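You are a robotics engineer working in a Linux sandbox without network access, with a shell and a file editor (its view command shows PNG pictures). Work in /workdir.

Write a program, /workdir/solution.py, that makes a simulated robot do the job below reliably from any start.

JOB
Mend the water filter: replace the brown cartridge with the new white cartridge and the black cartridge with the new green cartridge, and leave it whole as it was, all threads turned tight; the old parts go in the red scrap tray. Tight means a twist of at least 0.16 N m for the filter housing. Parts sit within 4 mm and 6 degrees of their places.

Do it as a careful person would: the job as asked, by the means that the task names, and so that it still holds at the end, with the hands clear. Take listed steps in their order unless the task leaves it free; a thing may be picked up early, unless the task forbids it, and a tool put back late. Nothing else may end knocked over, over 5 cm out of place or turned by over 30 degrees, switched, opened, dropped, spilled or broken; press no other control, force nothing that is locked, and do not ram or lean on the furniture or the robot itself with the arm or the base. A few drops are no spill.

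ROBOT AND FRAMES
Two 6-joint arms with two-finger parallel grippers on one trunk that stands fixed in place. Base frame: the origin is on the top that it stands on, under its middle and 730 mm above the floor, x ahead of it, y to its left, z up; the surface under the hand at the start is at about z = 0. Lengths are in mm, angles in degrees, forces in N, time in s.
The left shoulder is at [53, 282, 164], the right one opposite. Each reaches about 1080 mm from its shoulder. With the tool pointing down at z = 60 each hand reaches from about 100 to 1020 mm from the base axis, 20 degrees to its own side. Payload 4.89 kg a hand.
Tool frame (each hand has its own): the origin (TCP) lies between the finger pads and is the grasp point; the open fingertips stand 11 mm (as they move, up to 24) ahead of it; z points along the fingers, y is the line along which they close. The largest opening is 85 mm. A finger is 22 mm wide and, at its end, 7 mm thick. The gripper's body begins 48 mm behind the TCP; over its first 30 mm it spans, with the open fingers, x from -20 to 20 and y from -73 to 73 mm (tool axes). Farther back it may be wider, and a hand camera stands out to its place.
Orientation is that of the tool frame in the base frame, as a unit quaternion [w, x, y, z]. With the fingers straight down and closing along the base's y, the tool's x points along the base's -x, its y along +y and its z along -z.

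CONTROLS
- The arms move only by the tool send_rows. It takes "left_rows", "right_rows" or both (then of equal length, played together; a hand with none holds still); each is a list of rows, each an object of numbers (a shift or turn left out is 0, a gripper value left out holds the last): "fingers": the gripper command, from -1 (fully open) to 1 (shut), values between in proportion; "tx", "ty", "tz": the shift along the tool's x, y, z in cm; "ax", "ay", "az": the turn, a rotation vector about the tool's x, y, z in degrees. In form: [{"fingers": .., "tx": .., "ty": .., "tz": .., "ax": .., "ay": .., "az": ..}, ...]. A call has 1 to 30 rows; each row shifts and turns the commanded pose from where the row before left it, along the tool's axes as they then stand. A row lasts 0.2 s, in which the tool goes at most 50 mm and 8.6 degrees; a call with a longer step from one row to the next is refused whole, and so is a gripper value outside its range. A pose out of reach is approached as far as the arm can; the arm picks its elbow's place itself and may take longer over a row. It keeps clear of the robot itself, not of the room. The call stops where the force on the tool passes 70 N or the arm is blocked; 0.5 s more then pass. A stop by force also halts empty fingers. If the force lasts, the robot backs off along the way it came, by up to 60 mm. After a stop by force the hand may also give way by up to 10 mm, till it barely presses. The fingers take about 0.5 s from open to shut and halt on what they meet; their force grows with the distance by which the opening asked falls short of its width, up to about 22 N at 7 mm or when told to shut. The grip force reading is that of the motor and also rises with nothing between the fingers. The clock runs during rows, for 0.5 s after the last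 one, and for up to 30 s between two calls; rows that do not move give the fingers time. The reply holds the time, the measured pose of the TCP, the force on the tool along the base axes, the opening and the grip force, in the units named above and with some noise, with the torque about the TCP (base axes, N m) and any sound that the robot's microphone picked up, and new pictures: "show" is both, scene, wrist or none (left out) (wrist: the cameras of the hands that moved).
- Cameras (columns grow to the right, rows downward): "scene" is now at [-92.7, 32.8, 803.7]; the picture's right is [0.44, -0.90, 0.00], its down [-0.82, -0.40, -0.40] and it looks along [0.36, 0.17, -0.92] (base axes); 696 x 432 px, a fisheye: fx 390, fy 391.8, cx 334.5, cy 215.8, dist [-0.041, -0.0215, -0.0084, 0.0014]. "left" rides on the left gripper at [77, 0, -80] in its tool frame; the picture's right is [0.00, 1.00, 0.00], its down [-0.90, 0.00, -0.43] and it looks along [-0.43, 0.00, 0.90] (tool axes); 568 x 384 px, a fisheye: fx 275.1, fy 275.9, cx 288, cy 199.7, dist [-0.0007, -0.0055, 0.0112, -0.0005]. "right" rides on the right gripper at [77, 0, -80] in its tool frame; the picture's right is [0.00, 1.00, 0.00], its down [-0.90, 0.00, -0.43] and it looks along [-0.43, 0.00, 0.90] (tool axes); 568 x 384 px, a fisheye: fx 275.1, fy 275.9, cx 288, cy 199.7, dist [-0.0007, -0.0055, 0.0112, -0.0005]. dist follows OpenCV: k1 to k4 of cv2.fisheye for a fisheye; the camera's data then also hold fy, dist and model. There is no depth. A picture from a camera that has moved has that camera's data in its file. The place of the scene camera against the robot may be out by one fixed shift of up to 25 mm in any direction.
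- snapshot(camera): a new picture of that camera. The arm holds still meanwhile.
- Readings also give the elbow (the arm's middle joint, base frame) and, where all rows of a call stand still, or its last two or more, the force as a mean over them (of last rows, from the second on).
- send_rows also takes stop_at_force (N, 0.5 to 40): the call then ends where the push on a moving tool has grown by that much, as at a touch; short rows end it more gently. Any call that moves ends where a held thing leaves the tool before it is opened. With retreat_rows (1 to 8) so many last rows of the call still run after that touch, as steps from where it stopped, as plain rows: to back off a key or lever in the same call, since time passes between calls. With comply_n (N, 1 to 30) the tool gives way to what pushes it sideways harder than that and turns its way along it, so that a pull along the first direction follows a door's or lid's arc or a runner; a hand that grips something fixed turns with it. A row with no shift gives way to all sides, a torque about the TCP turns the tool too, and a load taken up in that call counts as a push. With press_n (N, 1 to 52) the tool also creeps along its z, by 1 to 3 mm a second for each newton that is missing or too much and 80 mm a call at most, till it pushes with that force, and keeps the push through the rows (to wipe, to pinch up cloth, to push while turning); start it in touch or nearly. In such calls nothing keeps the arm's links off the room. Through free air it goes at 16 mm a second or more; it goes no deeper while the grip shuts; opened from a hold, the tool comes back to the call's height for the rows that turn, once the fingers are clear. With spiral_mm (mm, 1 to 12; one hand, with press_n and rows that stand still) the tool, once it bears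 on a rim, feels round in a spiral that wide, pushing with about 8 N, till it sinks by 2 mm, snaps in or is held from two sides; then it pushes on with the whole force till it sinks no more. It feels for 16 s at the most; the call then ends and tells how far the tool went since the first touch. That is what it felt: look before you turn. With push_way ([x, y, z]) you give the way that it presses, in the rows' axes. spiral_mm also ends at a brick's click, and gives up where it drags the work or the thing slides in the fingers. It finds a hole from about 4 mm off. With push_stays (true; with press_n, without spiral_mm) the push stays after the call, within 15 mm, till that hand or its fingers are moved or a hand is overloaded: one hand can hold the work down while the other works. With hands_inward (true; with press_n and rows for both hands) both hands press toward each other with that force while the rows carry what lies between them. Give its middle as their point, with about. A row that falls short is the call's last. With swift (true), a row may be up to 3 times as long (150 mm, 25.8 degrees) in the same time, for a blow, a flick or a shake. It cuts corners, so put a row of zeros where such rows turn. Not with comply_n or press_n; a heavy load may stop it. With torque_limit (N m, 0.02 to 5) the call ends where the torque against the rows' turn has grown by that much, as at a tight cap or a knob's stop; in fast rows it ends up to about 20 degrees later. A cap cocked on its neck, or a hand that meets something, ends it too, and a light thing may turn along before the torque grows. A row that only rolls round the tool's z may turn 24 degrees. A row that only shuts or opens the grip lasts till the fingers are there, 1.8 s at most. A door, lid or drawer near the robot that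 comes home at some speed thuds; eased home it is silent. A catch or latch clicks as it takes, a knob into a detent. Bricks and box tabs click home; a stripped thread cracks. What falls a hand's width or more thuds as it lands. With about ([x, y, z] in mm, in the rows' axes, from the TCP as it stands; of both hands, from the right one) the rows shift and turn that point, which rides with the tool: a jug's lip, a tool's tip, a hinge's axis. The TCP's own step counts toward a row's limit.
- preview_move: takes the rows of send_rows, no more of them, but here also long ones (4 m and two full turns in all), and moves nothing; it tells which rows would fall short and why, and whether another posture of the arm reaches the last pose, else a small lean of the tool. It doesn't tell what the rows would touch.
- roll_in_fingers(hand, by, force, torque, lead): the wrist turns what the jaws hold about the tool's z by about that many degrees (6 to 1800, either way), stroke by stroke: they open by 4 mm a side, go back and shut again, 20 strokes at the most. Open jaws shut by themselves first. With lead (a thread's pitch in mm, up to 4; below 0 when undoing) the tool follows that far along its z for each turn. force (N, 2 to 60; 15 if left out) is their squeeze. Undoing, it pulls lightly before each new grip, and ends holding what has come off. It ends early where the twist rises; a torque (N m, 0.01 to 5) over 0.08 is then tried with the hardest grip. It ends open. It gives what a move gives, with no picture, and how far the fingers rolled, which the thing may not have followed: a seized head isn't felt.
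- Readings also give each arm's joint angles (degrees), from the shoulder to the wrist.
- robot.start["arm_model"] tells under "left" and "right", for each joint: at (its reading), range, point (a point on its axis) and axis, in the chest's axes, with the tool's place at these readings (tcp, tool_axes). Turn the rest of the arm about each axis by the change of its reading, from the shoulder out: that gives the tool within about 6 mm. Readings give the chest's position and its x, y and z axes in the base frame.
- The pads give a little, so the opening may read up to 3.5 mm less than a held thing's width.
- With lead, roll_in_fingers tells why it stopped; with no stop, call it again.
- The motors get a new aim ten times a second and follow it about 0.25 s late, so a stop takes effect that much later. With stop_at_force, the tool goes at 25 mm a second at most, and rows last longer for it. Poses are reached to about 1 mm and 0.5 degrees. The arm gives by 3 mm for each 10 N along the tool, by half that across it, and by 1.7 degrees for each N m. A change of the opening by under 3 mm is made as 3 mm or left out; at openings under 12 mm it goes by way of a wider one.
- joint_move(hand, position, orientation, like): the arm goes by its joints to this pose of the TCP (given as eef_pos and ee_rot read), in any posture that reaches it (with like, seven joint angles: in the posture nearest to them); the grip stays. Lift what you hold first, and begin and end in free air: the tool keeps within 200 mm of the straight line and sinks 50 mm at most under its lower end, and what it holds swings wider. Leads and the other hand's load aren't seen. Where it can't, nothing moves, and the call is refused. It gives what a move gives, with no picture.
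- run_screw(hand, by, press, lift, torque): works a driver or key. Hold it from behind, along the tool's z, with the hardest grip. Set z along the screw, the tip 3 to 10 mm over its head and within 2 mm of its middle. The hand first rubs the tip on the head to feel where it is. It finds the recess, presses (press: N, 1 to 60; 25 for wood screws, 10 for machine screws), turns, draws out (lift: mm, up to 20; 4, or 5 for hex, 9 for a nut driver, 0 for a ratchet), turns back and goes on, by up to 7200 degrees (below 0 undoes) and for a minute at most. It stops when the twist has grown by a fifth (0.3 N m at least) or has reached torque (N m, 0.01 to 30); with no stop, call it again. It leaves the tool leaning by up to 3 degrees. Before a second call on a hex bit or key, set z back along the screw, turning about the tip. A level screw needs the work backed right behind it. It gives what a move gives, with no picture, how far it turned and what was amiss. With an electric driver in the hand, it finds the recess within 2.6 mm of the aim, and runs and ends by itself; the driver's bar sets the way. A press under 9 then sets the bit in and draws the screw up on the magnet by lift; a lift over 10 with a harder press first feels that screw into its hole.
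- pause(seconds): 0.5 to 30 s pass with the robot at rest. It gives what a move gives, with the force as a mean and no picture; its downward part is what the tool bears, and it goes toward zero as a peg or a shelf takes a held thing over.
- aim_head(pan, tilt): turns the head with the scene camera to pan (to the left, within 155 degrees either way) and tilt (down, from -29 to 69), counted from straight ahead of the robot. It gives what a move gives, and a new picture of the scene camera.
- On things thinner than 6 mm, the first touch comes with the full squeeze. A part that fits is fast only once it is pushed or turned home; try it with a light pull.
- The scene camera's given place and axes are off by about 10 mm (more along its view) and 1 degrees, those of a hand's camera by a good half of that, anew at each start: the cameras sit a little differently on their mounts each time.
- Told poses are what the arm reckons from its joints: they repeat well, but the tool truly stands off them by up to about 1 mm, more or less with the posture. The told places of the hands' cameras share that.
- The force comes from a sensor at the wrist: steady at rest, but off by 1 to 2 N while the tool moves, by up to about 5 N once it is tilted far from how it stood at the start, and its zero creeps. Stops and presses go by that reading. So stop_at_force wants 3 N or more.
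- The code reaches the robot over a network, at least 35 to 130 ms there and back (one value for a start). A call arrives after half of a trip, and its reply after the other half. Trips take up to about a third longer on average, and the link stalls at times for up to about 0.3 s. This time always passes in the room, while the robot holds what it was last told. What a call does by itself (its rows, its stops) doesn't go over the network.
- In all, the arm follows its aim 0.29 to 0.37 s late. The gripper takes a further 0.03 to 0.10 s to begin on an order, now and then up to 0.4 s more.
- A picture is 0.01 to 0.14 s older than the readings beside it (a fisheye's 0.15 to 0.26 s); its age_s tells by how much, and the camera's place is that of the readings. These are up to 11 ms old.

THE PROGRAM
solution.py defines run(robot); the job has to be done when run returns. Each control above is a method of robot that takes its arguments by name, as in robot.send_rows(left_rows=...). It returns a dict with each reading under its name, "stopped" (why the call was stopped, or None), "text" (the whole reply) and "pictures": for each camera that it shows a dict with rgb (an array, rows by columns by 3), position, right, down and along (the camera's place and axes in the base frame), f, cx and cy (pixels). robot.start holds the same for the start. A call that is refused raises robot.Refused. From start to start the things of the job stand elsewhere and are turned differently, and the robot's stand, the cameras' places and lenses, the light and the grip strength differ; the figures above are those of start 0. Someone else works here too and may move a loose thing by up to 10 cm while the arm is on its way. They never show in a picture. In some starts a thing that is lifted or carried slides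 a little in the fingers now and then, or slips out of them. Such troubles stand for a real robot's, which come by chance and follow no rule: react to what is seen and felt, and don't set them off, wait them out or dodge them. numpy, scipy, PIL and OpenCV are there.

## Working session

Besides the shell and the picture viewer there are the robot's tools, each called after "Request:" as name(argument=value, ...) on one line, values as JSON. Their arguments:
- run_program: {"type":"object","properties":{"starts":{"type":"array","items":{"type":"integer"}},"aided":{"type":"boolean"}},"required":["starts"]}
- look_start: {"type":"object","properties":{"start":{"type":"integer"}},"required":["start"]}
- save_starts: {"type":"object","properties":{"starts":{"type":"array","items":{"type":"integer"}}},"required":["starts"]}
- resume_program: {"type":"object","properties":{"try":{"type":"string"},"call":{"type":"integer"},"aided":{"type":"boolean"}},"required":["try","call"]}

Start 0 reads:
clock: 0.0
left_eef_pos: [629.6, 257.9, 322.9]
left_ee_rot: [0.0, 0.0, 1.0, 0.0]
left_force: [0.0, 0.0, 0.0]
left_wrist_torque: [0.0, 0.0, 0.0]
left_gripper_width: 85.0
left_grasp_force: 0.0
left_joint angles: [2.8, 11.5, 0.0, 80.7, 92.3, 90.0, 2.8]
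left_elbow: [145.0, 409.1, 580.0]
right_eef_pos: [579.1, -206.5, 331.7]
right_ee_rot: [0.001, 0.0, 1.0, 0.0]
right_force: [0.0, 0.0, 0.0]
right_wrist_torque: [0.0, 0.0, 0.0]
right_gripper_width: 85.0
right_grasp_force: 0.2
right_joint angles: [8.5, 7.2, 0.0, 84.6, 91.8, 90.0, 8.5]
right_elbow: [110.9, -405.0, 586.0]
chest position: [-0.1, 0.0, 164.1]
chest axes: [[1.0, 0.0, 0.0], [0.0, 1.0, 0.0], [0.0, 0.0, 1.0]]
head pan, tilt: [26.0, 66.5]
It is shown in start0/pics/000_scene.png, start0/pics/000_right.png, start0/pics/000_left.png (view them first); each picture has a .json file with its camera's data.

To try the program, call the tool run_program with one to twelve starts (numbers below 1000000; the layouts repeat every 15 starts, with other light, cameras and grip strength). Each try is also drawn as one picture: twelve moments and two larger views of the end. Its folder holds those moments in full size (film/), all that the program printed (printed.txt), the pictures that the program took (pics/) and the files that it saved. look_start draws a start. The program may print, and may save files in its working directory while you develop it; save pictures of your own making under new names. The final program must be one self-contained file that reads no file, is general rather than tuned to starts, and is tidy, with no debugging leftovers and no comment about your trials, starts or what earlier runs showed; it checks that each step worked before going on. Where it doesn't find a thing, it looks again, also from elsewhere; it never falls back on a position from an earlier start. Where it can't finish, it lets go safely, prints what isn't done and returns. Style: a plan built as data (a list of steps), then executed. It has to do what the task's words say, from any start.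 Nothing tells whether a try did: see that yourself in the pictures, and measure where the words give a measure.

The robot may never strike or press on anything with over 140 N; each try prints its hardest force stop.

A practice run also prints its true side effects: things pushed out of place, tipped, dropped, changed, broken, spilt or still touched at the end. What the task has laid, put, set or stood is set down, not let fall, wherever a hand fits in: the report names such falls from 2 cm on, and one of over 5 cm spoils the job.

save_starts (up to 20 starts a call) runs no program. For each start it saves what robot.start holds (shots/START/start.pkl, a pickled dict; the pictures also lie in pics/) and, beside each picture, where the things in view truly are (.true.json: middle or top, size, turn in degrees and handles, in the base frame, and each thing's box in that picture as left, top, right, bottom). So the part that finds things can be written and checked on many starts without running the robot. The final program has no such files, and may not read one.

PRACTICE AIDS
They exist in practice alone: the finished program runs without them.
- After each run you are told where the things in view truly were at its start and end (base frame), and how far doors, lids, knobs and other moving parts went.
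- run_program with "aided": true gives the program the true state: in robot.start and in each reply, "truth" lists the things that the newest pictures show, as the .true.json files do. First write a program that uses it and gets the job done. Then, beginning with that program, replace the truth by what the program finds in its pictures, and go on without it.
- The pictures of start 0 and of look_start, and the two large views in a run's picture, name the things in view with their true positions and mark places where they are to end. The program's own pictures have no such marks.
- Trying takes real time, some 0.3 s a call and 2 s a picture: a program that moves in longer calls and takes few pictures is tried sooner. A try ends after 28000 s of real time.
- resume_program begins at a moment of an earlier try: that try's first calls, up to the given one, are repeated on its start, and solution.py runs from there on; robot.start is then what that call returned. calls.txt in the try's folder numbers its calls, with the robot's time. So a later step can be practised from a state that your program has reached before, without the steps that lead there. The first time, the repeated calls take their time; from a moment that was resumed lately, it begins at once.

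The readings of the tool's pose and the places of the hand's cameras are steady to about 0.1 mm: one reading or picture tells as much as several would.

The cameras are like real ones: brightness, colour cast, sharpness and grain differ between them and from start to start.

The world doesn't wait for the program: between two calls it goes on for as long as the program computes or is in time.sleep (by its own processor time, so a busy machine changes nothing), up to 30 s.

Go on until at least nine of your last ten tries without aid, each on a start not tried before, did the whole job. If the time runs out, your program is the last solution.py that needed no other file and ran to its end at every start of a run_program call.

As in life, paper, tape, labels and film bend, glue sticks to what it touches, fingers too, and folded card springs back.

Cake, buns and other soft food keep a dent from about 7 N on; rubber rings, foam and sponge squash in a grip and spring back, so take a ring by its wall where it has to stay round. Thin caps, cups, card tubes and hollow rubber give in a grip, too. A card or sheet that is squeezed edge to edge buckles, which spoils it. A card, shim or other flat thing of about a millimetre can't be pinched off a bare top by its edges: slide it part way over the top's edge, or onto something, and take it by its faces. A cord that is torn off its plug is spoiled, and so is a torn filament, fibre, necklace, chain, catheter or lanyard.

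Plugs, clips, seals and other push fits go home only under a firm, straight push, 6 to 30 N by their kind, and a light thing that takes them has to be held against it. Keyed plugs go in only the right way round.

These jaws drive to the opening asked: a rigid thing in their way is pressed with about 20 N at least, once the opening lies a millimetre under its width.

```bash
cd /workdir; ls -laR . | head -50; for f in start0/pics/*.json; do echo $f; cat $f; echo; done; nproc; free -g; python3 -c "import cv2, scipy, numpy; print(cv2.__version__, scipy.__version__, numpy.__version__)"
```

```text
.:
total 16
drwxr-xr-x  4 agent agent 4096 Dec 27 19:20 .
drwxr-xr-x 22 root  root  4096 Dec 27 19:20 ..
drwxr-xr-x  2 agent agent 4096 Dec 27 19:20 pics
drwxr-xr-x  3 agent agent 4096 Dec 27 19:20 start0

./pics:
total 8
drwxr-xr-x 2 agent agent 4096 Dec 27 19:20 .
drwxr-xr-x 4 agent agent 4096 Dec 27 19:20 ..

./start0:
total 12
drwxr-xr-x 3 agent agent 4096 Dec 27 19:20 .
drwxr-xr-x 4 agent agent 4096 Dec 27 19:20 ..
drwxr-xr-x 2 agent agent 4096 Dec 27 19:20 pics

./start0/pics:
total 1064
drwxr-xr-x 2 agent agent   4096 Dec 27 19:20 .
drwxr-xr-x 3 agent agent   4096 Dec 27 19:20 ..
-rw-r--r-- 1 agent agent    271 Jan  1  1970 000_left.json
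-rw-r--r-- 1 agent agent 318139 Jan  1  1970 000_left.png
-rw-r--r-- 1 agent agent    272 Jan  1  1970 000_right.json
-rw-r--r-- 1 agent agent 306651 Jan  1  1970 000_right.png
-rw-r--r-- 1 agent agent    269 Jan  1  1970 000_scene.json
-rw-r--r-- 1 agent agent 442104 Jan  1  1970 000_scene.png
start0/pics/000_left.json
{"position": [553.2, 258.8, 402.5], "right": [-0.0001, 1.0, 0.0014], "down": [0.9027, -0.0005, 0.4303], "along": [0.4303, 0.0014, -0.9027], "f": 275.1, "cx": 288.0, "cy": 199.7, "fy": 275.9, "dist": [-0.0007, -0.0055, 0.0112, -0.0005], "model": "fisheye", "age_s": 0.247}
start0/pics/000_right.json
{"position": [502.1, -206.6, 411.4], "right": [-0.0002, 1.0, 0.0013], "down": [0.9026, -0.0005, 0.4306], "along": [0.4306, 0.0012, -0.9026], "f": 275.1, "cx": 288.0, "cy": 199.7, "fy": 275.9, "dist": [-0.0007, -0.0055, 0.0112, -0.0005], "model": "fisheye", "age_s": 0.227}
start0/pics/000_scene.json
{"position": [-92.7, 32.8, 803.7], "right": [0.4377, -0.8991, 0.0], "down": [-0.8245, -0.4014, -0.399], "along": [0.3587, 0.1746, -0.917], "f": 390.0, "cx": 334.5, "cy": 215.8, "fy": 391.8, "dist": [-0.041, -0.0215, -0.0084, 0.0014], "model": "fisheye", "age_s": 0.175}
2
               total        used        free      shared  buff/cache   available
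Mem:               3           0           3           0           0           3
Swap:              0           0           0
4.12.0 1.16.1 2.3.5
```

View /workdir/start0/pics/000_scene.png

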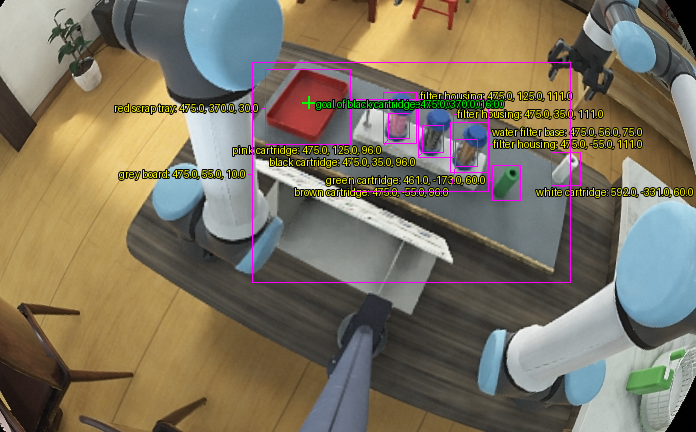

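View /workdir/start0/pics/000_right.png

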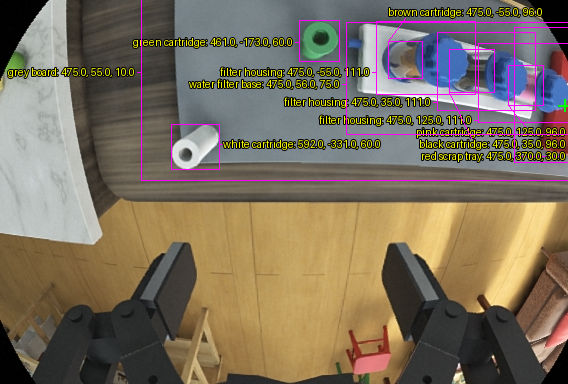

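View /workdir/start0/pics/000_left.png

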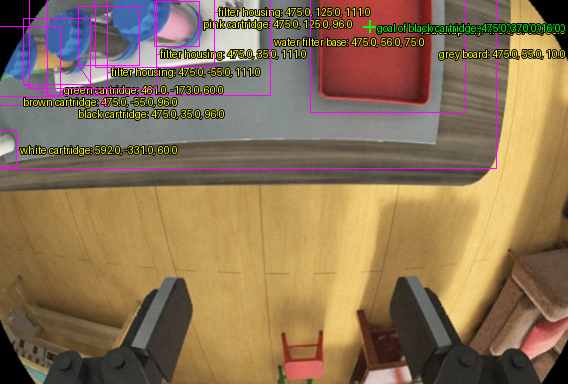

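Request:
save_starts(starts=[0,1,2,3,4,5,6,7,8,9,10,11,12,13,14])

```text
shots/0: start.pkl, pics/000_scene.true.json, pics/000_right.true.json, pics/000_left.true.json
shots/1: start.pkl, pics/000_scene.true.json, pics/000_right.true.json, pics/000_left.true.json
shots/2: start.pkl, pics/000_scene.true.json, pics/000_right.true.json, pics/000_left.true.json
shots/3: start.pkl, pics/000_scene.true.json, pics/000_right.true.json, pics/000_left.true.json
shots/4: start.pkl, pics/000_scene.true.json, pics/000_right.true.json, pics/000_left.true.json
shots/5: start.pkl, pics/000_scene.true.json, pics/000_right.true.json, pics/000_left.true.json
shots/6: start.pkl, pics/000_scene.true.json, pics/000_right.true.json, pics/000_left.true.json
shots/7: start.pkl, pics/000_scene.true.json, pics/000_right.true.json, pics/000_left.true.json
shots/8: start.pkl, pics/000_scene.true.json, pics/000_right.true.json, pics/000_left.true.json
shots/9: start.pkl, pics/000_scene.true.json, pics/000_right.true.json, pics/000_left.true.json
shots/10: start.pkl, pics/000_scene.true.json, pics/000_right.true.json, pics/000_left.true.json
shots/11: start.pkl, pics/000_scene.true.json, pics/000_right.true.json, pics/000_left.true.json
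shots/12: start.pkl, pics/000_scene.true.json, pics/000_right.true.json, pics/000_left.true.json
shots/13: start.pkl, pics/000_scene.true.json, pics/000_right.true.json, pics/000_left.true.json
shots/14: start.pkl, pics/000_scene.true.json, pics/000_right.true.json, pics/000_left.true.json
```

```bash
cd /workdir; ls shots/0 shots/0/pics; cat shots/0/pics/000_scene.true.json; echo; python3 -c "
import pickle
s=pickle.load(open('shots/0/start.pkl','rb'))
for k,v in s.items():
    if k=='pictures':
        for c,p in v.items(): print(c,{a:(b if a!='rgb' else b.shape) for a,b in p.items()})
    else: print(k,':',v)
"
```

```text
shots/0:
pics
start.pkl

shots/0/pics:
000_left.json
000_left.png
000_left.true.json
000_right.json
000_right.png
000_right.true.json
000_scene.json
000_scene.png
000_scene.true.json
{"time_s": 0.0, "things": [{"name": "white cartridge", "centre": [592.0, -331.0, 60.0], "size": [38.0, 36.0, 95.0], "yaw": -174.0, "tilt": 0, "foot_top_z": [12.0, 107.0], "box": [551, 152, 580, 185]}, {"name": "green cartridge", "centre": [461.0, -173.0, 60.0], "size": [38.0, 36.0, 95.0], "yaw": -120.0, "tilt": 0, "foot_top_z": [12.0, 107.0], "box": [492, 165, 520, 200]}, {"name": "pink cartridge", "centre": [475.0, 125.0, 96.0], "size": [38.0, 36.0, 95.0], "yaw": 90.0, "tilt": 0, "foot_top_z": [48.0, 143.0], "box": [388, 113, 409, 138]}, {"name": "filter housing", "centre": [475.0, -55.0, 111.0], "size": [58.0, 58.0, 126.0], "yaw": 90.0, "tilt": 0, "foot_top_z": [48.0, 174.0], "box": [450, 122, 489, 172]}, {"name": "filter housing", "centre": [475.0, 35.0, 111.0], "size": [58.0, 58.0, 126.0], "yaw": 90.0, "tilt": 0, "foot_top_z": [48.0, 174.0], "box": [418, 107, 453, 157]}, {"name": "filter housing", "centre": [475.0, 125.0, 111.0], "size": [58.0, 58.0, 126.0], "yaw":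 90.0, "tilt": 0, "foot_top_z": [48.0, 174.0], "box": [383, 92, 416, 143]}, {"name": "brown cartridge", "centre": [475.0, -55.0, 96.0], "size": [38.0, 36.0, 95.0], "yaw": 90.0, "tilt": 0, "foot_top_z": [48.0, 143.0], "box": [455, 139, 477, 166]}, {"name": "black cartridge", "centre": [475.0, 35.0, 96.0], "size": [38.0, 36.0, 95.0], "yaw": 90.0, "tilt": 0, "foot_top_z": [48.0, 143.0], "box": [422, 125, 443, 152]}, {"name": "purifier scrap", "top": [475.0, 370.0, 16.0], "size": [144.0, 194.0], "yaw": 90.0}, {"name": "red scrap tray", "centre": [475.0, 370.0, 30.0], "size": [150.0, 200.0, 35.0], "yaw": 90.0, "tilt": 0, "foot_top_z": [12.0, 47.0], "box": [265, 69, 350, 144]}, {"name": "water filter base", "centre": [475.0, 56.0, 75.0], "size": [367.0, 96.0, 126.0], "yaw": 90.0, "tilt": 0, "foot_top_z": [12.0, 138.0], "box": [351, 99, 488, 191]}, {"name": "grey board", "centre": [475.0, 55.0, 10.0], "size": [860.0, 320.0, 20.0], "yaw": 90.0, "tilt": 0, "foot_top_z": [0.0, 20.0], "box": [252, 62, 570, 282]}]}
stopped : None
text : clock: 0.0
left_eef_pos: [629.6, 257.9, 322.9]
left_ee_rot: [0.0, 0.0, 1.0, 0.0]
left_force: [0.0, 0.0, 0.0]
left_wrist_torque: [0.0, 0.0, 0.0]
left_gripper_width: 85.0
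left_grasp_force: 0.0
left_joint angles: [2.8, 11.5, 0.0, 80.7, 92.3, 90.0, 2.8]
left_elbow: [145.0, 409.1, 580.0]
right_eef_pos: [579.1, -206.5, 331.7]
right_ee_rot: [0.001, 0.0, 1.0, 0.0]
right_force: [0.0, 0.0, 0.0]
right_wrist_torque: [0.0, 0.0, 0.0]
right_gripper_width: 85.0
right_grasp_force: 0.2
right_joint angles: [8.5, 7.2, 0.0, 84.6, 91.8, 90.0, 8.5]
right_elbow: [110.9, -405.0, 586.0]
chest position: [-0.1, 0.0, 164.1]
chest axes: [[1.0, 0.0, 0.0], [0.0, 1.0, 0.0], [0.0, 0.0, 1.0]]
head pan, tilt: [26.0, 66.5]
clock : 0.0
left_eef_pos : [629.6, 257.9, 322.9]
left_ee_rot : [0.0, 0.0, 1.0, 0.0]
left_force : [0.0, 0.0, 0.0]
left_wrist_torque : [0.0, 0.0, 0.0]
left_gripper_width : 85.0
left_grasp_force : 0.0
left_joint angles : [2.8, 11.5, 0.0, 80.7, 92.3, 90.0, 2.8]
left_elbow : [145.0, 409.1, 580.0]
right_eef_pos : [579.1, -206.5, 331.7]
right_ee_rot : [0.001, 0.0, 1.0, 0.0]
right_force : [0.0, 0.0, 0.0]
right_wrist_torque : [0.0, 0.0, 0.0]
right_gripper_width : 85.0
right_grasp_force : 0.2
right_joint angles : [8.5, 7.2, 0.0, 84.6, 91.8, 90.0, 8.5]
right_elbow : [110.9, -405.0, 586.0]
chest position : [-0.1, 0.0, 164.1]
chest axes : [[1.0, 0.0, 0.0], [0.0, 1.0, 0.0], [0.0, 0.0, 1.0]]
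head pan, tilt : [26.0, 66.5]
scene {'position': array([-92.7,  32.8, 803.7]), 'right': array([ 0.4377, -0.8991,  0.    ]), 'down': array([-0.8245, -0.4014, -0.399 ]), 'along': array([ 0.3587,  0.1746, -0.917 ]), 'f': 390.0, 'cx': 334.5, 'cy': 215.8, 'fy': 391.8, 'dist': array([-0.041 , -0.0215, -0.0084,  0.0014]), 'model': 'fisheye', 'age_s': 0.175, 'rgb': (432, 696, 3)}
right {'position': array([ 502.1, -206.6,  411.4]), 'right': array([-2.0e-04,  1.0e+00,  1.3e-03]), 'down': array([ 9.026e-01, -5.000e-04,  4.306e-01]), 'along': array([ 0.4306,  0.0012, -0.9026]), 'f': 275.1, 'cx': 288.0, 'cy': 199.7, 'fy': 275.9, 'dist': array([-0.0007, -0.0055,  0.0112, -0.0005]), 'model': 'fisheye', 'age_s': 0.227, 'rgb': (384, 568, 3)}
left {'position': array([553.2, 258.8, 402.5]), 'right': array([-1.0e-04,  1.0e+00,  1.4e-03]), 'down': array([ 9.027e-01, -5.000e-04,  4.303e-01]), 'along': array([ 0.4303,  0.0014, -0.9027]), 'f': 275.1, 'cx': 288.0, 'cy': 199.7, 'fy': 275.9, 'dist': array([-0.0007, -0.0055,  0.0112, -0.0005]), 'model': 'fisheye', 'age_s': 0.247, 'rgb': (384, 568, 3)}
arm_model : {'left': {'at': [2.81, 11.55, 0.0, 80.72, 92.31, 90.03, 2.81], 'range': [[-170.0, 170.0], [-95.0, 112.0], [0.0, 0.0], [2.0, 164.0], [-66.0, 273.0], [-170.0, 170.0], [-175.0, 175.0]], 'point': [[60.0, 420.0, 0.0], [53.2, 282.2, 0.0], [53.2, 282.2, 0.0], [144.6, 408.8, 416.4], [535.9, 389.7, 400.9], [529.6, 262.8, 400.9], [629.6, 258.0, 301.0]], 'axis': [[0.0, 0.0, -1.0], [0.049, 0.9988, 0.0], [0.0, 0.0, 0.0], [0.049, 0.9988, 0.0], [-0.049, -0.9988, 0.0], [0.9988, -0.049, 0.0006], [-0.0007, -0.0004, 1.0]], 'slides': [False, False, False, False, False, False, False], 'tcp': [629.7, 258.0, 158.9], 'tool_axes': [[-1.0, 0.0, -0.0007], [0.0, 1.0, 0.0004], [0.0007, 0.0004, -1.0]]}, 'right': {'at':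 [8.52, 7.15, 0.0, 84.64, 91.85, 90.0, 8.52], 'range': [[-170.0, 170.0], [-95.0, 112.0], [0.0, 0.0], [2.0, 164.0], [-66.0, 273.0], [-170.0, 170.0], [-175.0, 175.0]], 'point': [[60.0, -420.0, 0.0], [39.6, -283.5, 0.0], [39.6, -283.5, 0.0], [111.3, -405.2, 421.7], [498.8, -347.2, 409.5], [480.0, -221.6, 409.5], [579.0, -206.8, 309.6]], 'axis': [[0.0, 0.0, 1.0], [-0.1482, 0.989, 0.0], [0.0, 0.0, 0.0], [-0.1482, 0.989, 0.0], [0.1482, -0.989, 0.0], [-0.989, -0.1482, -0.001], [0.001, 0.0001, -1.0]], 'slides': [False, False, False, False, False, False, False], 'tcp': [579.1, -206.7, 167.5], 'tool_axes': [[-1.0, 0.0, -0.001], [0.0, 1.0, 0.0001], [0.001, 0.0001, -1.0]]}}
```

```bash
cd /workdir; python3 -c "
from PIL import Image
for name,rng in (('a',range(0,6)),('b',range(6,12)),('c',range(12,15))):
    W=Image.new('RGB',(696*2,432*3))
    for i,s in enumerate(rng):
        W.paste(Image.open(f'shots/{s}/pics/000_scene.png'),((i%2)*696,(i//2)*432))
    W.save(f'pics/m_{name}.png')
"
```

```text
(no output)
```

View /workdir/pics/m_a.png

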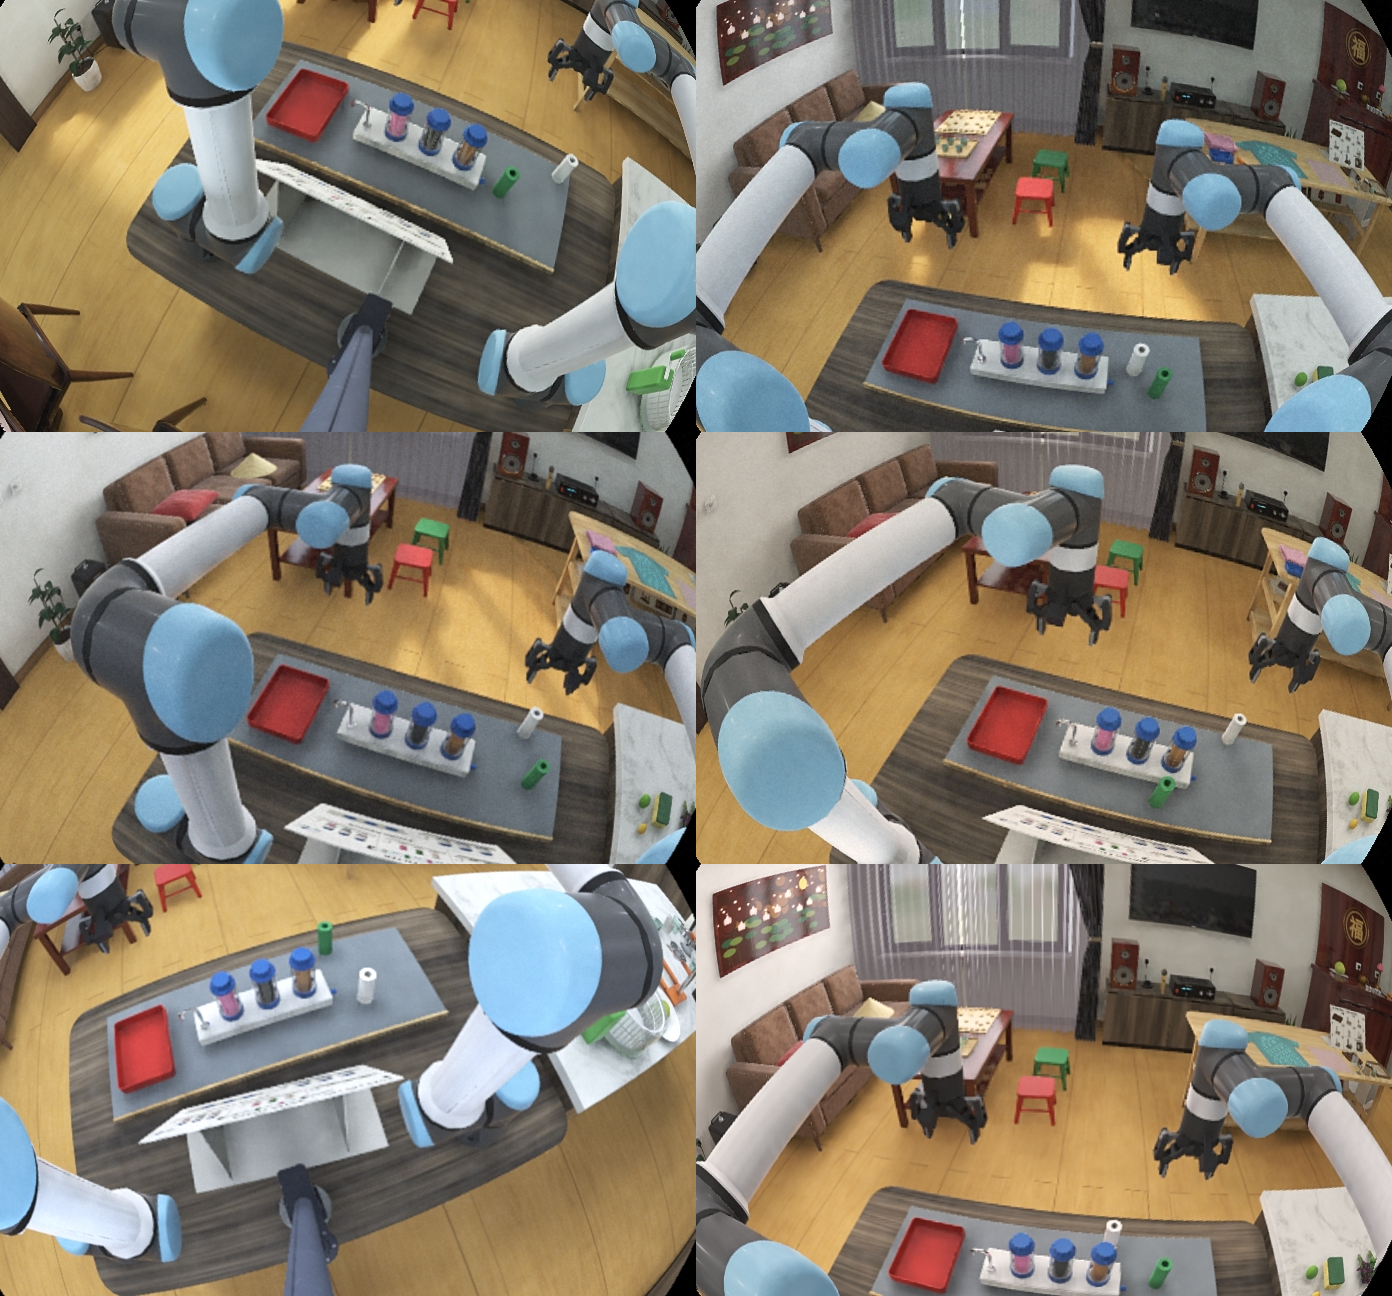

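View /workdir/pics/m_b.png

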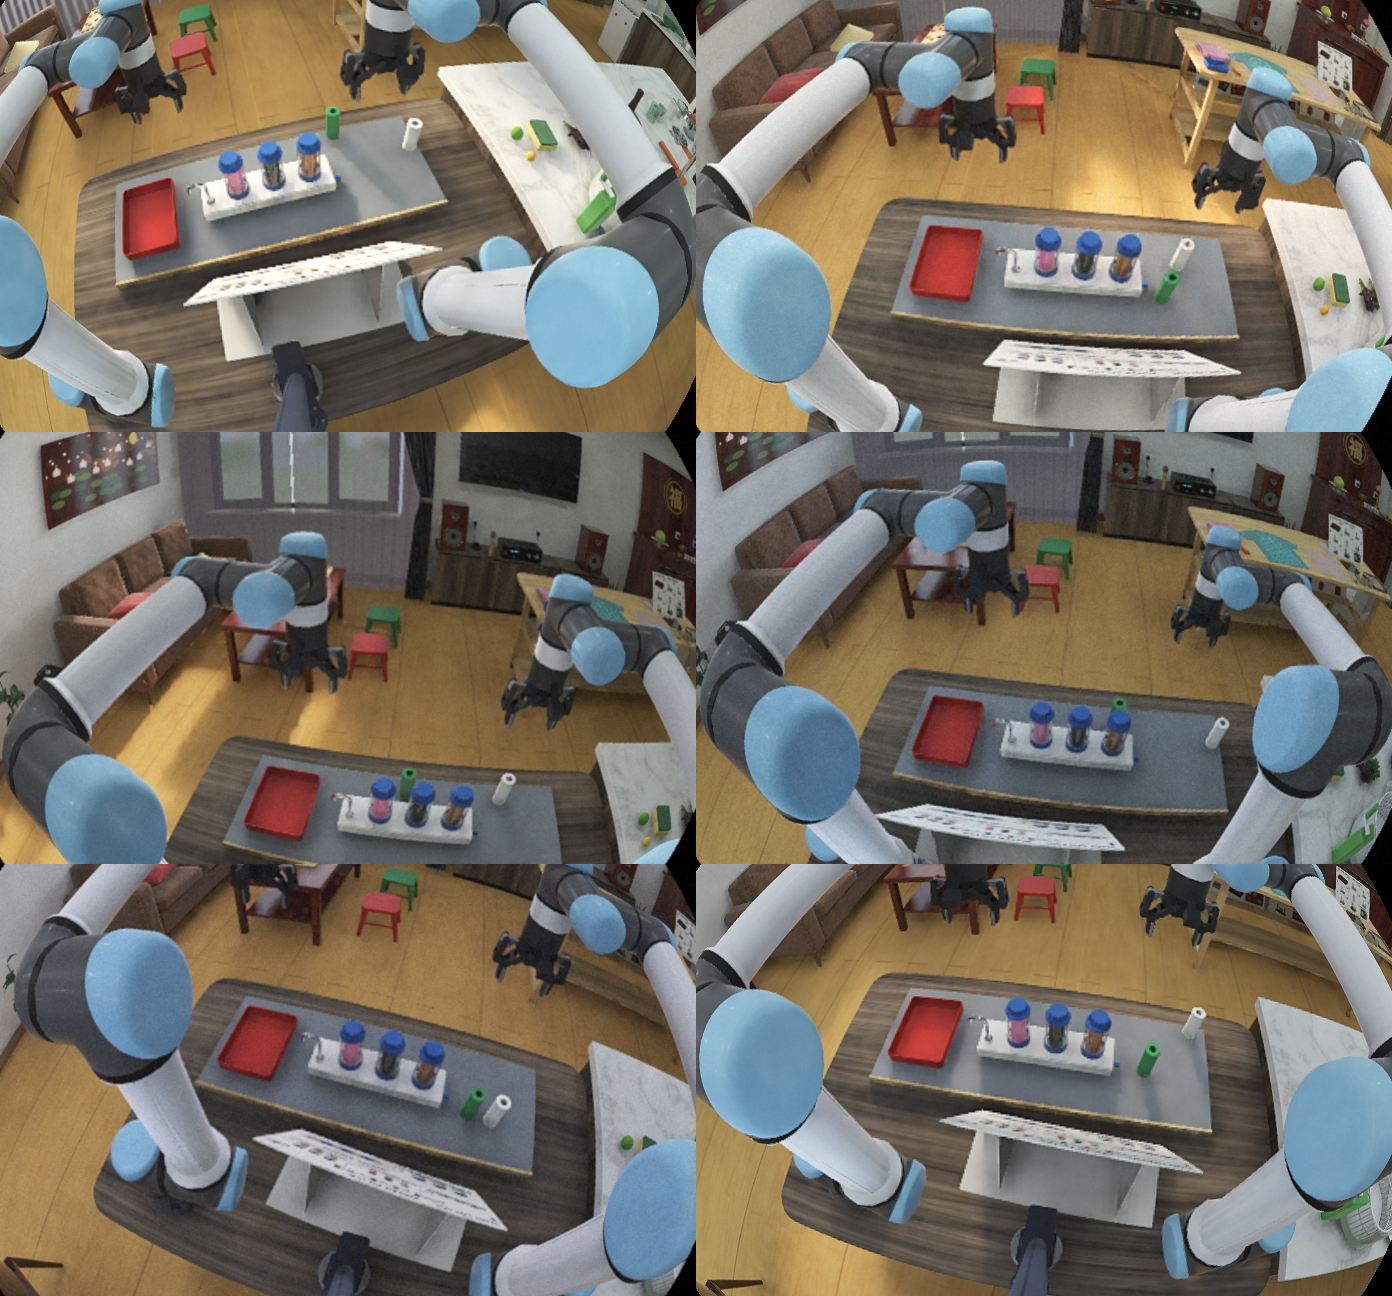

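```bash
cd /workdir; python3 -c "
import json,pickle
for s in range(15):
    st=pickle.load(open(f'shots/{s}/start.pkl','rb'))
    print('==',s,st['left_eef_pos'],st['right_eef_pos'],st['head pan, tilt'],st['chest position'], st['pictures']['scene']['position'])
    seen={}
    for c in ('scene','left','right'):
        for t in json.load(open(f'shots/{s}/pics/000_{c}.true.json'))['things']:
            seen[(t['name'],tuple(t.get('centre',t.get('top'))))]=t
    for k in sorted(seen):
        t=seen[k]
        if k[0] in ('purifier scrap',): continue
        print('  ',k[0],k[1],t['size'],t['yaw'])
"
```

```text
== 0 [629.6, 257.9, 322.9] [579.1, -206.5, 331.7] [26.0, 66.5] [-0.1, 0.0, 164.1] [-92.7  32.8 803.7]
   black cartridge (475.0, 35.0, 96.0) [38.0, 36.0, 95.0] 90.0
   brown cartridge (475.0, -55.0, 96.0) [38.0, 36.0, 95.0] 90.0
   filter housing (475.0, -55.0, 111.0) [58.0, 58.0, 126.0] 90.0
   filter housing (475.0, 35.0, 111.0) [58.0, 58.0, 126.0] 90.0
   filter housing (475.0, 125.0, 111.0) [58.0, 58.0, 126.0] 90.0
   green cartridge (461.0, -173.0, 60.0) [38.0, 36.0, 95.0] -120.0
   grey board (475.0, 55.0, 10.0) [860.0, 320.0, 20.0] 90.0
   pink cartridge (475.0, 125.0, 96.0) [38.0, 36.0, 95.0] 90.0
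   red scrap tray (475.0, 370.0, 30.0) [150.0, 200.0, 35.0] 90.0
   water filter base (475.0, 56.0, 75.0) [367.0, 96.0, 126.0] 90.0
   white cartridge (592.0, -331.0, 60.0) [38.0, 36.0, 95.0] -174.0
== 1 [485.0, 282.9, 394.6] [541.5, -148.4, 344.7] [10.8, 35.8] [-0.0, -0.1, 163.8] [-42.   22.5 857.3]
   black cartridge (475.0, 35.0, 96.0) [38.0, 36.0, 95.0] 90.0
   brown cartridge (475.0, -55.0, 96.0) [38.0, 36.0, 95.0] 90.0
   filter housing (475.0, -55.0, 111.0) [58.0, 58.0, 126.0] 90.0
   filter housing (475.0, 35.0, 111.0) [58.0, 58.0, 126.0] 90.0
   filter housing (475.0, 125.0, 111.0) [58.0, 58.0, 126.0] 90.0
   filter leaflet (197.0, -82.0, 133.0) [420.0, 193.0, 265.0] 90.0
   green cartridge (445.0, -237.0, 60.0) [38.0, 36.0, 95.0] 92.0
   grey board (475.0, 55.0, 10.0) [860.0, 320.0, 20.0] 90.0
   pink cartridge (475.0, 125.0, 96.0) [38.0, 36.0, 95.0] 90.0
   red scrap tray (475.0, 370.0, 30.0) [150.0, 200.0, 35.0] 90.0
   water filter base (475.0, 56.0, 75.0) [367.0, 96.0, 126.0] 90.0
   white cartridge (510.0, -181.0, 60.0) [38.0, 36.0, 95.0] -112.0
== 2 [622.4, 269.1, 301.3] [524.1, -199.0, 303.5] [22.5, 45.5] [-0.0, 0.1, 164.0] [-59.2  41.7 837.7]
   black cartridge (475.0, 35.0, 96.0) [38.0, 36.0, 95.0] 90.0
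   brown cartridge (475.0, -55.0, 96.0) [38.0, 36.0, 95.0] 90.0
   filter housing (475.0, -55.0, 111.0) [58.0, 58.0, 126.0] 90.0
   filter housing (475.0, 35.0, 111.0) [58.0, 58.0, 126.0] 90.0
   filter housing (475.0, 125.0, 111.0) [58.0, 58.0, 126.0] 90.0
   filter leaflet (175.0, -24.0, 133.0) [420.0, 193.0, 265.0] 93.0
   green cartridge (460.0, -279.0, 60.0) [38.0, 36.0, 95.0] -134.0
   grey board (475.0, 55.0, 10.0) [860.0, 320.0, 20.0] 90.0
   pink cartridge (475.0, 125.0, 96.0) [38.0, 36.0, 95.0] 90.0
   red scrap tray (475.0, 370.0, 30.0) [150.0, 200.0, 35.0] 90.0
   water filter base (475.0, 56.0, 75.0) [367.0, 96.0, 126.0] 90.0
   white cartridge (609.0, -250.0, 60.0) [38.0, 36.0, 95.0] -162.0
== 3 [455.3, 133.8, 389.2] [486.3, -280.2, 369.6] [19.4, 42.2] [-0.2, -0.2, 164.0] [-53.3  37.6 844.2]
   black cartridge (475.0, -65.0, 96.0) [38.0, 36.0, 95.0] 90.0
   brown cartridge (475.0, -155.0, 96.0) [38.0, 36.0, 95.0] 90.0
   filter housing (475.0, -155.0, 111.0) [58.0, 58.0, 126.0] 90.0
   filter housing (475.0, -65.0, 111.0) [58.0, 58.0, 126.0] 90.0
   filter housing (475.0, 25.0, 111.0) [58.0, 58.0, 126.0] 90.0
   filter leaflet (184.0, -44.0, 133.0) [420.0, 193.0, 265.0] 90.0
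   green cartridge (380.0, -140.0, 60.0) [38.0, 36.0, 95.0] 139.0
   grey board (475.0, -45.0, 10.0) [860.0, 320.0, 20.0] 90.0
   pink cartridge (475.0, 25.0, 96.0) [38.0, 36.0, 95.0] 90.0
   red scrap tray (475.0, 270.0, 30.0) [150.0, 200.0, 35.0] 90.0
   water filter base (475.0, -44.0, 75.0) [367.0, 96.0, 126.0] 90.0
   white cartridge (616.0, -319.0, 60.0) [38.0, 36.0, 95.0] 36.0
== 4 [531.1, 180.9, 327.0] [539.8, -320.3, 385.6] [-19.5, 65.9] [0.0, 0.0, 163.9] [-88.3 -25.5 804.5]
   black cartridge (475.0, -65.0, 96.0) [38.0, 36.0, 95.0] 90.0
   brown cartridge (475.0, -155.0, 96.0) [38.0, 36.0, 95.0] 90.0
   filter housing (475.0, -155.0, 111.0) [58.0, 58.0, 126.0] 90.0
   filter housing (475.0, -65.0, 111.0) [58.0, 58.0, 126.0] 90.0
   filter housing (475.0, 25.0, 111.0) [58.0, 58.0, 126.0] 90.0
   green cartridge (607.0, -252.0, 60.0) [38.0, 36.0, 95.0] -167.0
   grey board (475.0, -45.0, 10.0) [860.0, 320.0, 20.0] 90.0
   pink cartridge (475.0, 25.0, 96.0) [38.0, 36.0, 95.0] 90.0
   red scrap tray (475.0, 270.0, 30.0) [150.0, 200.0, 35.0] 90.0
   water filter base (475.0, -43.0, 75.0) [367.0, 96.0, 126.0] 90.0
   white cartridge (424.0, -292.0, 60.0) [38.0, 36.0, 95.0] -117.0
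== 5 [541.6, 272.0, 393.8] [529.5, -185.6, 365.8] [11.5, 31.9] [0.1, -0.1, 164.0] [-38.8  24.6 865.4]
   black cartridge (475.0, 35.0, 96.0) [38.0, 36.0, 95.0] 90.0
   brown cartridge (475.0, -55.0, 96.0) [38.0, 36.0, 95.0] 90.0
   filter housing (475.0, -55.0, 111.0) [58.0, 58.0, 126.0] 90.0
   filter housing (475.0, 35.0, 111.0) [58.0, 58.0, 126.0] 90.0
   filter housing (475.0, 125.0, 111.0) [58.0, 58.0, 126.0] 90.0
   green cartridge (485.0, -206.0, 60.0) [38.0, 36.0, 95.0] -151.0
   grey board (475.0, 55.0, 10.0) [860.0, 320.0, 20.0] 90.0
   pink cartridge (475.0, 125.0, 96.0) [38.0, 36.0, 95.0] 90.0
   red scrap tray (475.0, 370.0, 30.0) [150.0, 200.0, 35.0] 90.0
   water filter base (475.0, 56.0, 75.0) [367.0, 96.0, 126.0] 90.0
   white cartridge (593.0, -82.0, 60.0) [38.0, 36.0, 95.0] 15.0
== 6 [540.5, 150.6, 296.7] [389.6, -271.5, 359.5] [-16.3, 59.8] [-0.1, 0.1, 163.9] [-76.5 -24.5 813.2]
   black cartridge (475.0, -65.0, 96.0) [38.0, 36.0, 95.0] 90.0
   brown cartridge (475.0, -155.0, 96.0) [38.0, 36.0, 95.0] 90.0
   filter housing (475.0, -155.0, 111.0) [58.0, 58.0, 126.0] 90.0
   filter housing (475.0, -65.0, 111.0) [58.0, 58.0, 126.0] 90.0
   filter housing (475.0, 25.0, 111.0) [58.0, 58.0, 126.0] 90.0
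   filter leaflet (175.0, -78.0, 133.0) [420.0, 193.0, 265.0] 87.0
   green cartridge (612.0, -255.0, 60.0) [38.0, 36.0, 95.0] -143.0
   grey board (475.0, -45.0, 10.0) [860.0, 320.0, 20.0] 90.0
   pink cartridge (475.0, 25.0, 96.0) [38.0, 36.0, 95.0] 90.0
   red scrap tray (475.0, 270.0, 30.0) [150.0, 200.0, 35.0] 90.0
   water filter base (475.0, -44.0, 75.0) [367.0, 96.0, 126.0] 90.0
   white cartridge (516.0, -449.0, 60.0) [38.0, 36.0, 95.0] -37.0
== 7 [533.0, 174.3, 330.6] [467.9, -309.6, 316.6] [4.5, 48.9] [0.1, 0.0, 164.0] [-55.9   8.1 831.4]
   black cartridge (475.0, -65.0, 96.0) [38.0, 36.0, 95.0] 90.0
   brown cartridge (475.0, -155.0, 96.0) [38.0, 36.0, 95.0] 90.0
   filter housing (475.0, -155.0, 111.0) [58.0, 58.0, 126.0] 90.0
   filter housing (475.0, -65.0, 111.0) [58.0, 58.0, 126.0] 90.0
   filter housing (475.0, 25.0, 111.0) [58.0, 58.0, 126.0] 90.0
   filter leaflet (198.0, -106.0, 133.0) [420.0, 193.0, 265.0] 89.0
   green cartridge (432.0, -267.0, 60.0) [38.0, 36.0, 95.0] -22.0
   grey board (475.0, -45.0, 10.0) [860.0, 320.0, 20.0] 90.0
   pink cartridge (475.0, 25.0, 96.0) [38.0, 36.0, 95.0] 90.0
   red scrap tray (475.0, 270.0, 30.0) [150.0, 200.0, 35.0] 90.0
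   water filter base (475.0, -43.0, 75.0) [367.0, 96.0, 126.0] 90.0
   white cartridge (532.0, -321.0, 60.0) [38.0, 36.0, 95.0] -67.0
== 8 [525.5, 195.5, 385.9] [502.2, -250.0, 371.1] [12.2, 32.6] [0.1, -0.1, 163.9] [-39.8  26.1 863.9]
   black cartridge (475.0, -65.0, 96.0) [38.0, 36.0, 95.0] 90.0
   brown cartridge (475.0, -155.0, 96.0) [38.0, 36.0, 95.0] 90.0
   filter housing (475.0, -155.0, 111.0) [58.0, 58.0, 126.0] 90.0
   filter housing (475.0, -65.0, 111.0) [58.0, 58.0, 126.0] 90.0
   filter housing (475.0, 25.0, 111.0) [58.0, 58.0, 126.0] 90.0
   green cartridge (571.0, -33.0, 60.0) [38.0, 36.0, 95.0] -9.0
   grey board (475.0, -45.0, 10.0) [860.0, 320.0, 20.0] 90.0
   pink cartridge (475.0, 25.0, 96.0) [38.0, 36.0, 95.0] 90.0
   red scrap tray (475.0, 270.0, 30.0) [150.0, 200.0, 35.0] 90.0
   water filter base (475.0, -44.0, 75.0) [367.0, 96.0, 126.0] 90.0
   white cartridge (579.0, -297.0, 60.0) [38.0, 36.0, 95.0] -145.0
== 9 [529.1, 186.6, 397.4] [653.4, -282.1, 272.2] [9.0, 42.7] [-0.1, -0.1, 164.1] [-48.9  17.6 843.1]
   black cartridge (475.0, -15.0, 96.0) [38.0, 36.0, 95.0] 90.0
   brown cartridge (475.0, -105.0, 96.0) [38.0, 36.0, 95.0] 90.0
   filter housing (475.0, -105.0, 111.0) [58.0, 58.0, 126.0] 90.0
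   filter housing (475.0, -15.0, 111.0) [58.0, 58.0, 126.0] 90.0
   filter housing (475.0, 75.0, 111.0) [58.0, 58.0, 126.0] 90.0
   green cartridge (573.0, -114.0, 60.0) [38.0, 36.0, 95.0] 133.0
   grey board (475.0, 5.0, 10.0) [860.0, 320.0, 20.0] 90.0
   pink cartridge (475.0, 75.0, 96.0) [38.0, 36.0, 95.0] 90.0
   red scrap tray (475.0, 320.0, 30.0) [150.0, 200.0, 35.0] 90.0
   water filter base (475.0, 6.0, 75.0) [367.0, 96.0, 126.0] 90.0
   white cartridge (534.0, -398.0, 60.0) [38.0, 36.0, 95.0] -76.0
== 10 [597.4, 362.4, 381.3] [530.4, -184.3, 368.5] [17.5, 57.9] [-0.2, -0.1, 164.0] [-74.   27.1 816. ]
   black cartridge (475.0, 35.0, 96.0) [38.0, 36.0, 95.0] 90.0
   brown cartridge (475.0, -55.0, 96.0) [38.0, 36.0, 95.0] 90.0
   filter housing (475.0, -55.0, 111.0) [58.0, 58.0, 126.0] 90.0
   filter housing (475.0, 35.0, 111.0) [58.0, 58.0, 126.0] 90.0
   filter housing (475.0, 125.0, 111.0) [58.0, 58.0, 126.0] 90.0
   green cartridge (438.0, -183.0, 60.0) [38.0, 36.0, 95.0] -15.0
   grey board (475.0, 55.0, 10.0) [860.0, 320.0, 20.0] 90.0
   pink cartridge (475.0, 125.0, 96.0) [38.0, 36.0, 95.0] 90.0
   red scrap tray (475.0, 370.0, 30.0) [150.0, 200.0, 35.0] 90.0
   water filter base (475.0, 56.0, 75.0) [367.0, 96.0, 126.0] 90.0
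   white cartridge (435.0, -245.0, 60.0) [38.0, 36.0, 95.0] 93.0
== 11 [515.3, 221.9, 367.8] [535.3, -167.1, 378.8] [10.0, 59.2] [-0.1, -0.0, 164.0] [-73.2  15.3 814. ]
   black cartridge (475.0, 35.0, 96.0) [38.0, 36.0, 95.0] 90.0
   brown cartridge (475.0, -55.0, 96.0) [38.0, 36.0, 95.0] 90.0
   filter housing (475.0, -55.0, 111.0) [58.0, 58.0, 126.0] 90.0
   filter housing (475.0, 35.0, 111.0) [58.0, 58.0, 126.0] 90.0
   filter housing (475.0, 125.0, 111.0) [58.0, 58.0, 126.0] 90.0
   green cartridge (462.0, -192.0, 60.0) [38.0, 36.0, 95.0] 125.0
   grey board (475.0, 55.0, 10.0) [860.0, 320.0, 20.0] 90.0
   pink cartridge (475.0, 125.0, 96.0) [38.0, 36.0, 95.0] 90.0
   red scrap tray (475.0, 370.0, 30.0) [150.0, 200.0, 35.0] 90.0
   water filter base (475.0, 56.0, 75.0) [367.0, 96.0, 126.0] 90.0
   white cartridge (608.0, -323.0, 60.0) [38.0, 36.0, 95.0] 166.0
== 12 [485.5, 280.9, 344.0] [528.0, -189.6, 363.4] [12.4, 40.4] [-0.2, 0.0, 163.9] [-47.4  24.7 847.7]
   black cartridge (475.0, 35.0, 96.0) [38.0, 36.0, 95.0] 90.0
   brown cartridge (475.0, -55.0, 96.0) [38.0, 36.0, 95.0] 90.0
   filter housing (475.0, -55.0, 111.0) [58.0, 58.0, 126.0] 90.0
   filter housing (475.0, 35.0, 111.0) [58.0, 58.0, 126.0] 90.0
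   filter housing (475.0, 125.0, 111.0) [58.0, 58.0, 126.0] 90.0
   green cartridge (379.0, 93.0, 60.0) [38.0, 36.0, 95.0] -61.0
   grey board (475.0, 55.0, 10.0) [860.0, 320.0, 20.0] 90.0
   pink cartridge (475.0, 125.0, 96.0) [38.0, 36.0, 95.0] 90.0
   red scrap tray (475.0, 370.0, 30.0) [150.0, 200.0, 35.0] 90.0
   water filter base (475.0, 56.0, 75.0) [367.0, 96.0, 126.0] 90.0
   white cartridge (514.0, -208.0, 60.0) [38.0, 36.0, 95.0] 58.0
== 13 [552.3, 346.7, 293.4] [537.4, -163.1, 378.0] [28.5, 41.3] [0.2, -0.1, 164.0] [-59.6  54.4 846. ]
   black cartridge (475.0, 35.0, 96.0) [38.0, 36.0, 95.0] 90.0
   brown cartridge (475.0, -55.0, 96.0) [38.0, 36.0, 95.0] 90.0
   filter housing (475.0, -55.0, 111.0) [58.0, 58.0, 126.0] 90.0
   filter housing (475.0, 35.0, 111.0) [58.0, 58.0, 126.0] 90.0
   filter housing (475.0, 125.0, 111.0) [58.0, 58.0, 126.0] 90.0
   green cartridge (591.0, -228.0, 60.0) [38.0, 36.0, 95.0] 135.0
   grey board (475.0, 55.0, 10.0) [860.0, 320.0, 20.0] 90.0
   pink cartridge (475.0, 125.0, 96.0) [38.0, 36.0, 95.0] 90.0
   red scrap tray (475.0, 370.0, 30.0) [150.0, 200.0, 35.0] 90.0
   water filter base (475.0, 56.0, 75.0) [367.0, 96.0, 126.0] 90.0
   white cartridge (501.0, -241.0, 60.0) [38.0, 36.0, 95.0] -36.0
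== 14 [516.3, 220.5, 376.8] [583.6, -261.6, 382.2] [-4.3, 67.9] [-0.0, -0.1, 163.9] [-88.1  -5.5 801.8]
   black cartridge (475.0, -65.0, 96.0) [38.0, 36.0, 95.0] 90.0
   brown cartridge (475.0, -155.0, 96.0) [38.0, 36.0, 95.0] 90.0
   filter housing (475.0, -155.0, 111.0) [58.0, 58.0, 126.0] 90.0
   filter housing (475.0, -65.0, 111.0) [58.0, 58.0, 126.0] 90.0
   filter housing (475.0, 25.0, 111.0) [58.0, 58.0, 126.0] 90.0
   green cartridge (606.0, -414.0, 60.0) [38.0, 36.0, 95.0] 89.0
   grey board (475.0, -45.0, 10.0) [860.0, 320.0, 20.0] 90.0
   pink cartridge (475.0, 25.0, 96.0) [38.0, 36.0, 95.0] 90.0
   red scrap tray (475.0, 270.0, 30.0) [150.0, 200.0, 35.0] 90.0
   water filter base (475.0, -43.0, 75.0) [367.0, 96.0, 126.0] 90.0
   white cartridge (386.0, -202.0, 60.0) [38.0, 36.0, 95.0] -4.0
```

```bash
mkdir -p /workdir/dev; cd /workdir; cat > dev/base.py <<'EOF'
import math
import numpy as np
import cv2
from scipy.spatial.transform import Rotation as Rot

DOWN = np.array([[-1., 0, 0], [0, 1, 0], [0, 0, -1]])
def q2R(q): return Rot.from_quat([q[1], q[2], q[3], q[0]]).as_matrix()
def R2q(R):
    q = Rot.from_matrix(R).as_quat(); return [float(q[3]), float(q[0]), float(q[1]), float(q[2])]
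def tool(yaw=0, pitch=0):
    return Rot.from_euler('z', yaw, degrees=True).as_matrix() @ Rot.from_euler('y', pitch, degrees=True).as_matrix() @ DOWN
class Bot:
    def __init__(s, robot):
        s.r = robot; s.last = robot.start
    def pose(s, h):
        return np.array(s.last[h+'_eef_pos'], float), q2R(s.last[h+'_ee_rot'])
    def call(s, name, **k):
        s.last = getattr(s.r, name)(**k); return s.last
    def rows(s, h, p, R, step=45., astep=8., fingers=None):
        p0, R0 = s.pose(h)
        p = np.array(p, float)
        rv = Rot.from_matrix(R0.T @ R).as_rotvec()
        n = max(1, math.ceil(np.linalg.norm(p-p0)/step), math.ceil(np.degrees(np.linalg.norm(rv))/astep))
        out = []
        for i in range(n):
            Ri = R0 @ Rot.from_rotvec(rv*i/n).as_matrix()
            t = Ri.T @ (p-p0)/n/10; a = np.degrees(rv)/n
            row = dict(tx=t[0], ty=t[1], tz=t[2], ax=a[0], ay=a[1], az=a[2])
            if fingers is not None: row['fingers'] = fingers
            out.append({k: float(v) for k, v in row.items()})
        return out
    def go(s, h, p, R=None, step=45., astep=8., fingers=None, **k):
        if R is None: R = s.pose(h)[1]
        rows = s.rows(h, p, R, step, astep, fingers)
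        while rows:
            kk = dict(k)
            if len(rows) > 30: kk.pop('show', None)
            s.call('send_rows', **{h+'_rows': rows[:30]}, **kk); rows = rows[30:]
            if s.last['stopped']: break
        return s.last
    def say(s, h, tag=''):
        l = s.last
        print(tag, 't', l['clock'], l[h+'_eef_pos'], l[h+'_ee_rot'], 'F', l[h+'_force'], 'T', l[h+'_wrist_torque'], 'w', l[h+'_gripper_width'], l[h+'_grasp_force'], 'stop', l['stopped'])
    def extra(s):
        print('   >>', [x for x in s.last['text'].split('\n') if not x.startswith(('left_', 'right_', 'chest', 'head pan', 'clock'))])
EOF
cat dev/base.py > solution.py; cat >> solution.py <<'EOF'

def run(robot):
    b = Bot(robot)
    b.call('aim_head', pan=0, tilt=55); b.extra()
    print(b.last.keys())
    b.go('left', [520, 420, 380], tool())
    h = 'right'
    b.go(h, [475, -55, 330], tool(), show='wrist'); b.say(h); b.extra()
    b.go(h, [475, -55, 230], tool(), show='wrist'); b.say(h)
    b.go(h, [520, -55, 260], tool(), show='wrist'); b.say(h)
    b.go(h, [552, -55, 330], tool(0, 25), show='wrist'); b.say(h)
    b.go(h, [520, -55, 330], tool(0, 70), show='wrist'); b.say(h); b.extra()
    b.go(h, [440, -130, 330], tool(0, 75), show='wrist'); b.say(h); b.extra()
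    b.go(h, [440, 30, 330], tool(0, 75), show='both'); b.say(h); b.extra()
    b.go(h, [520, -55, 330], tool(), show='both'); b.say(h)
EOF
```

```text
(no output)
```

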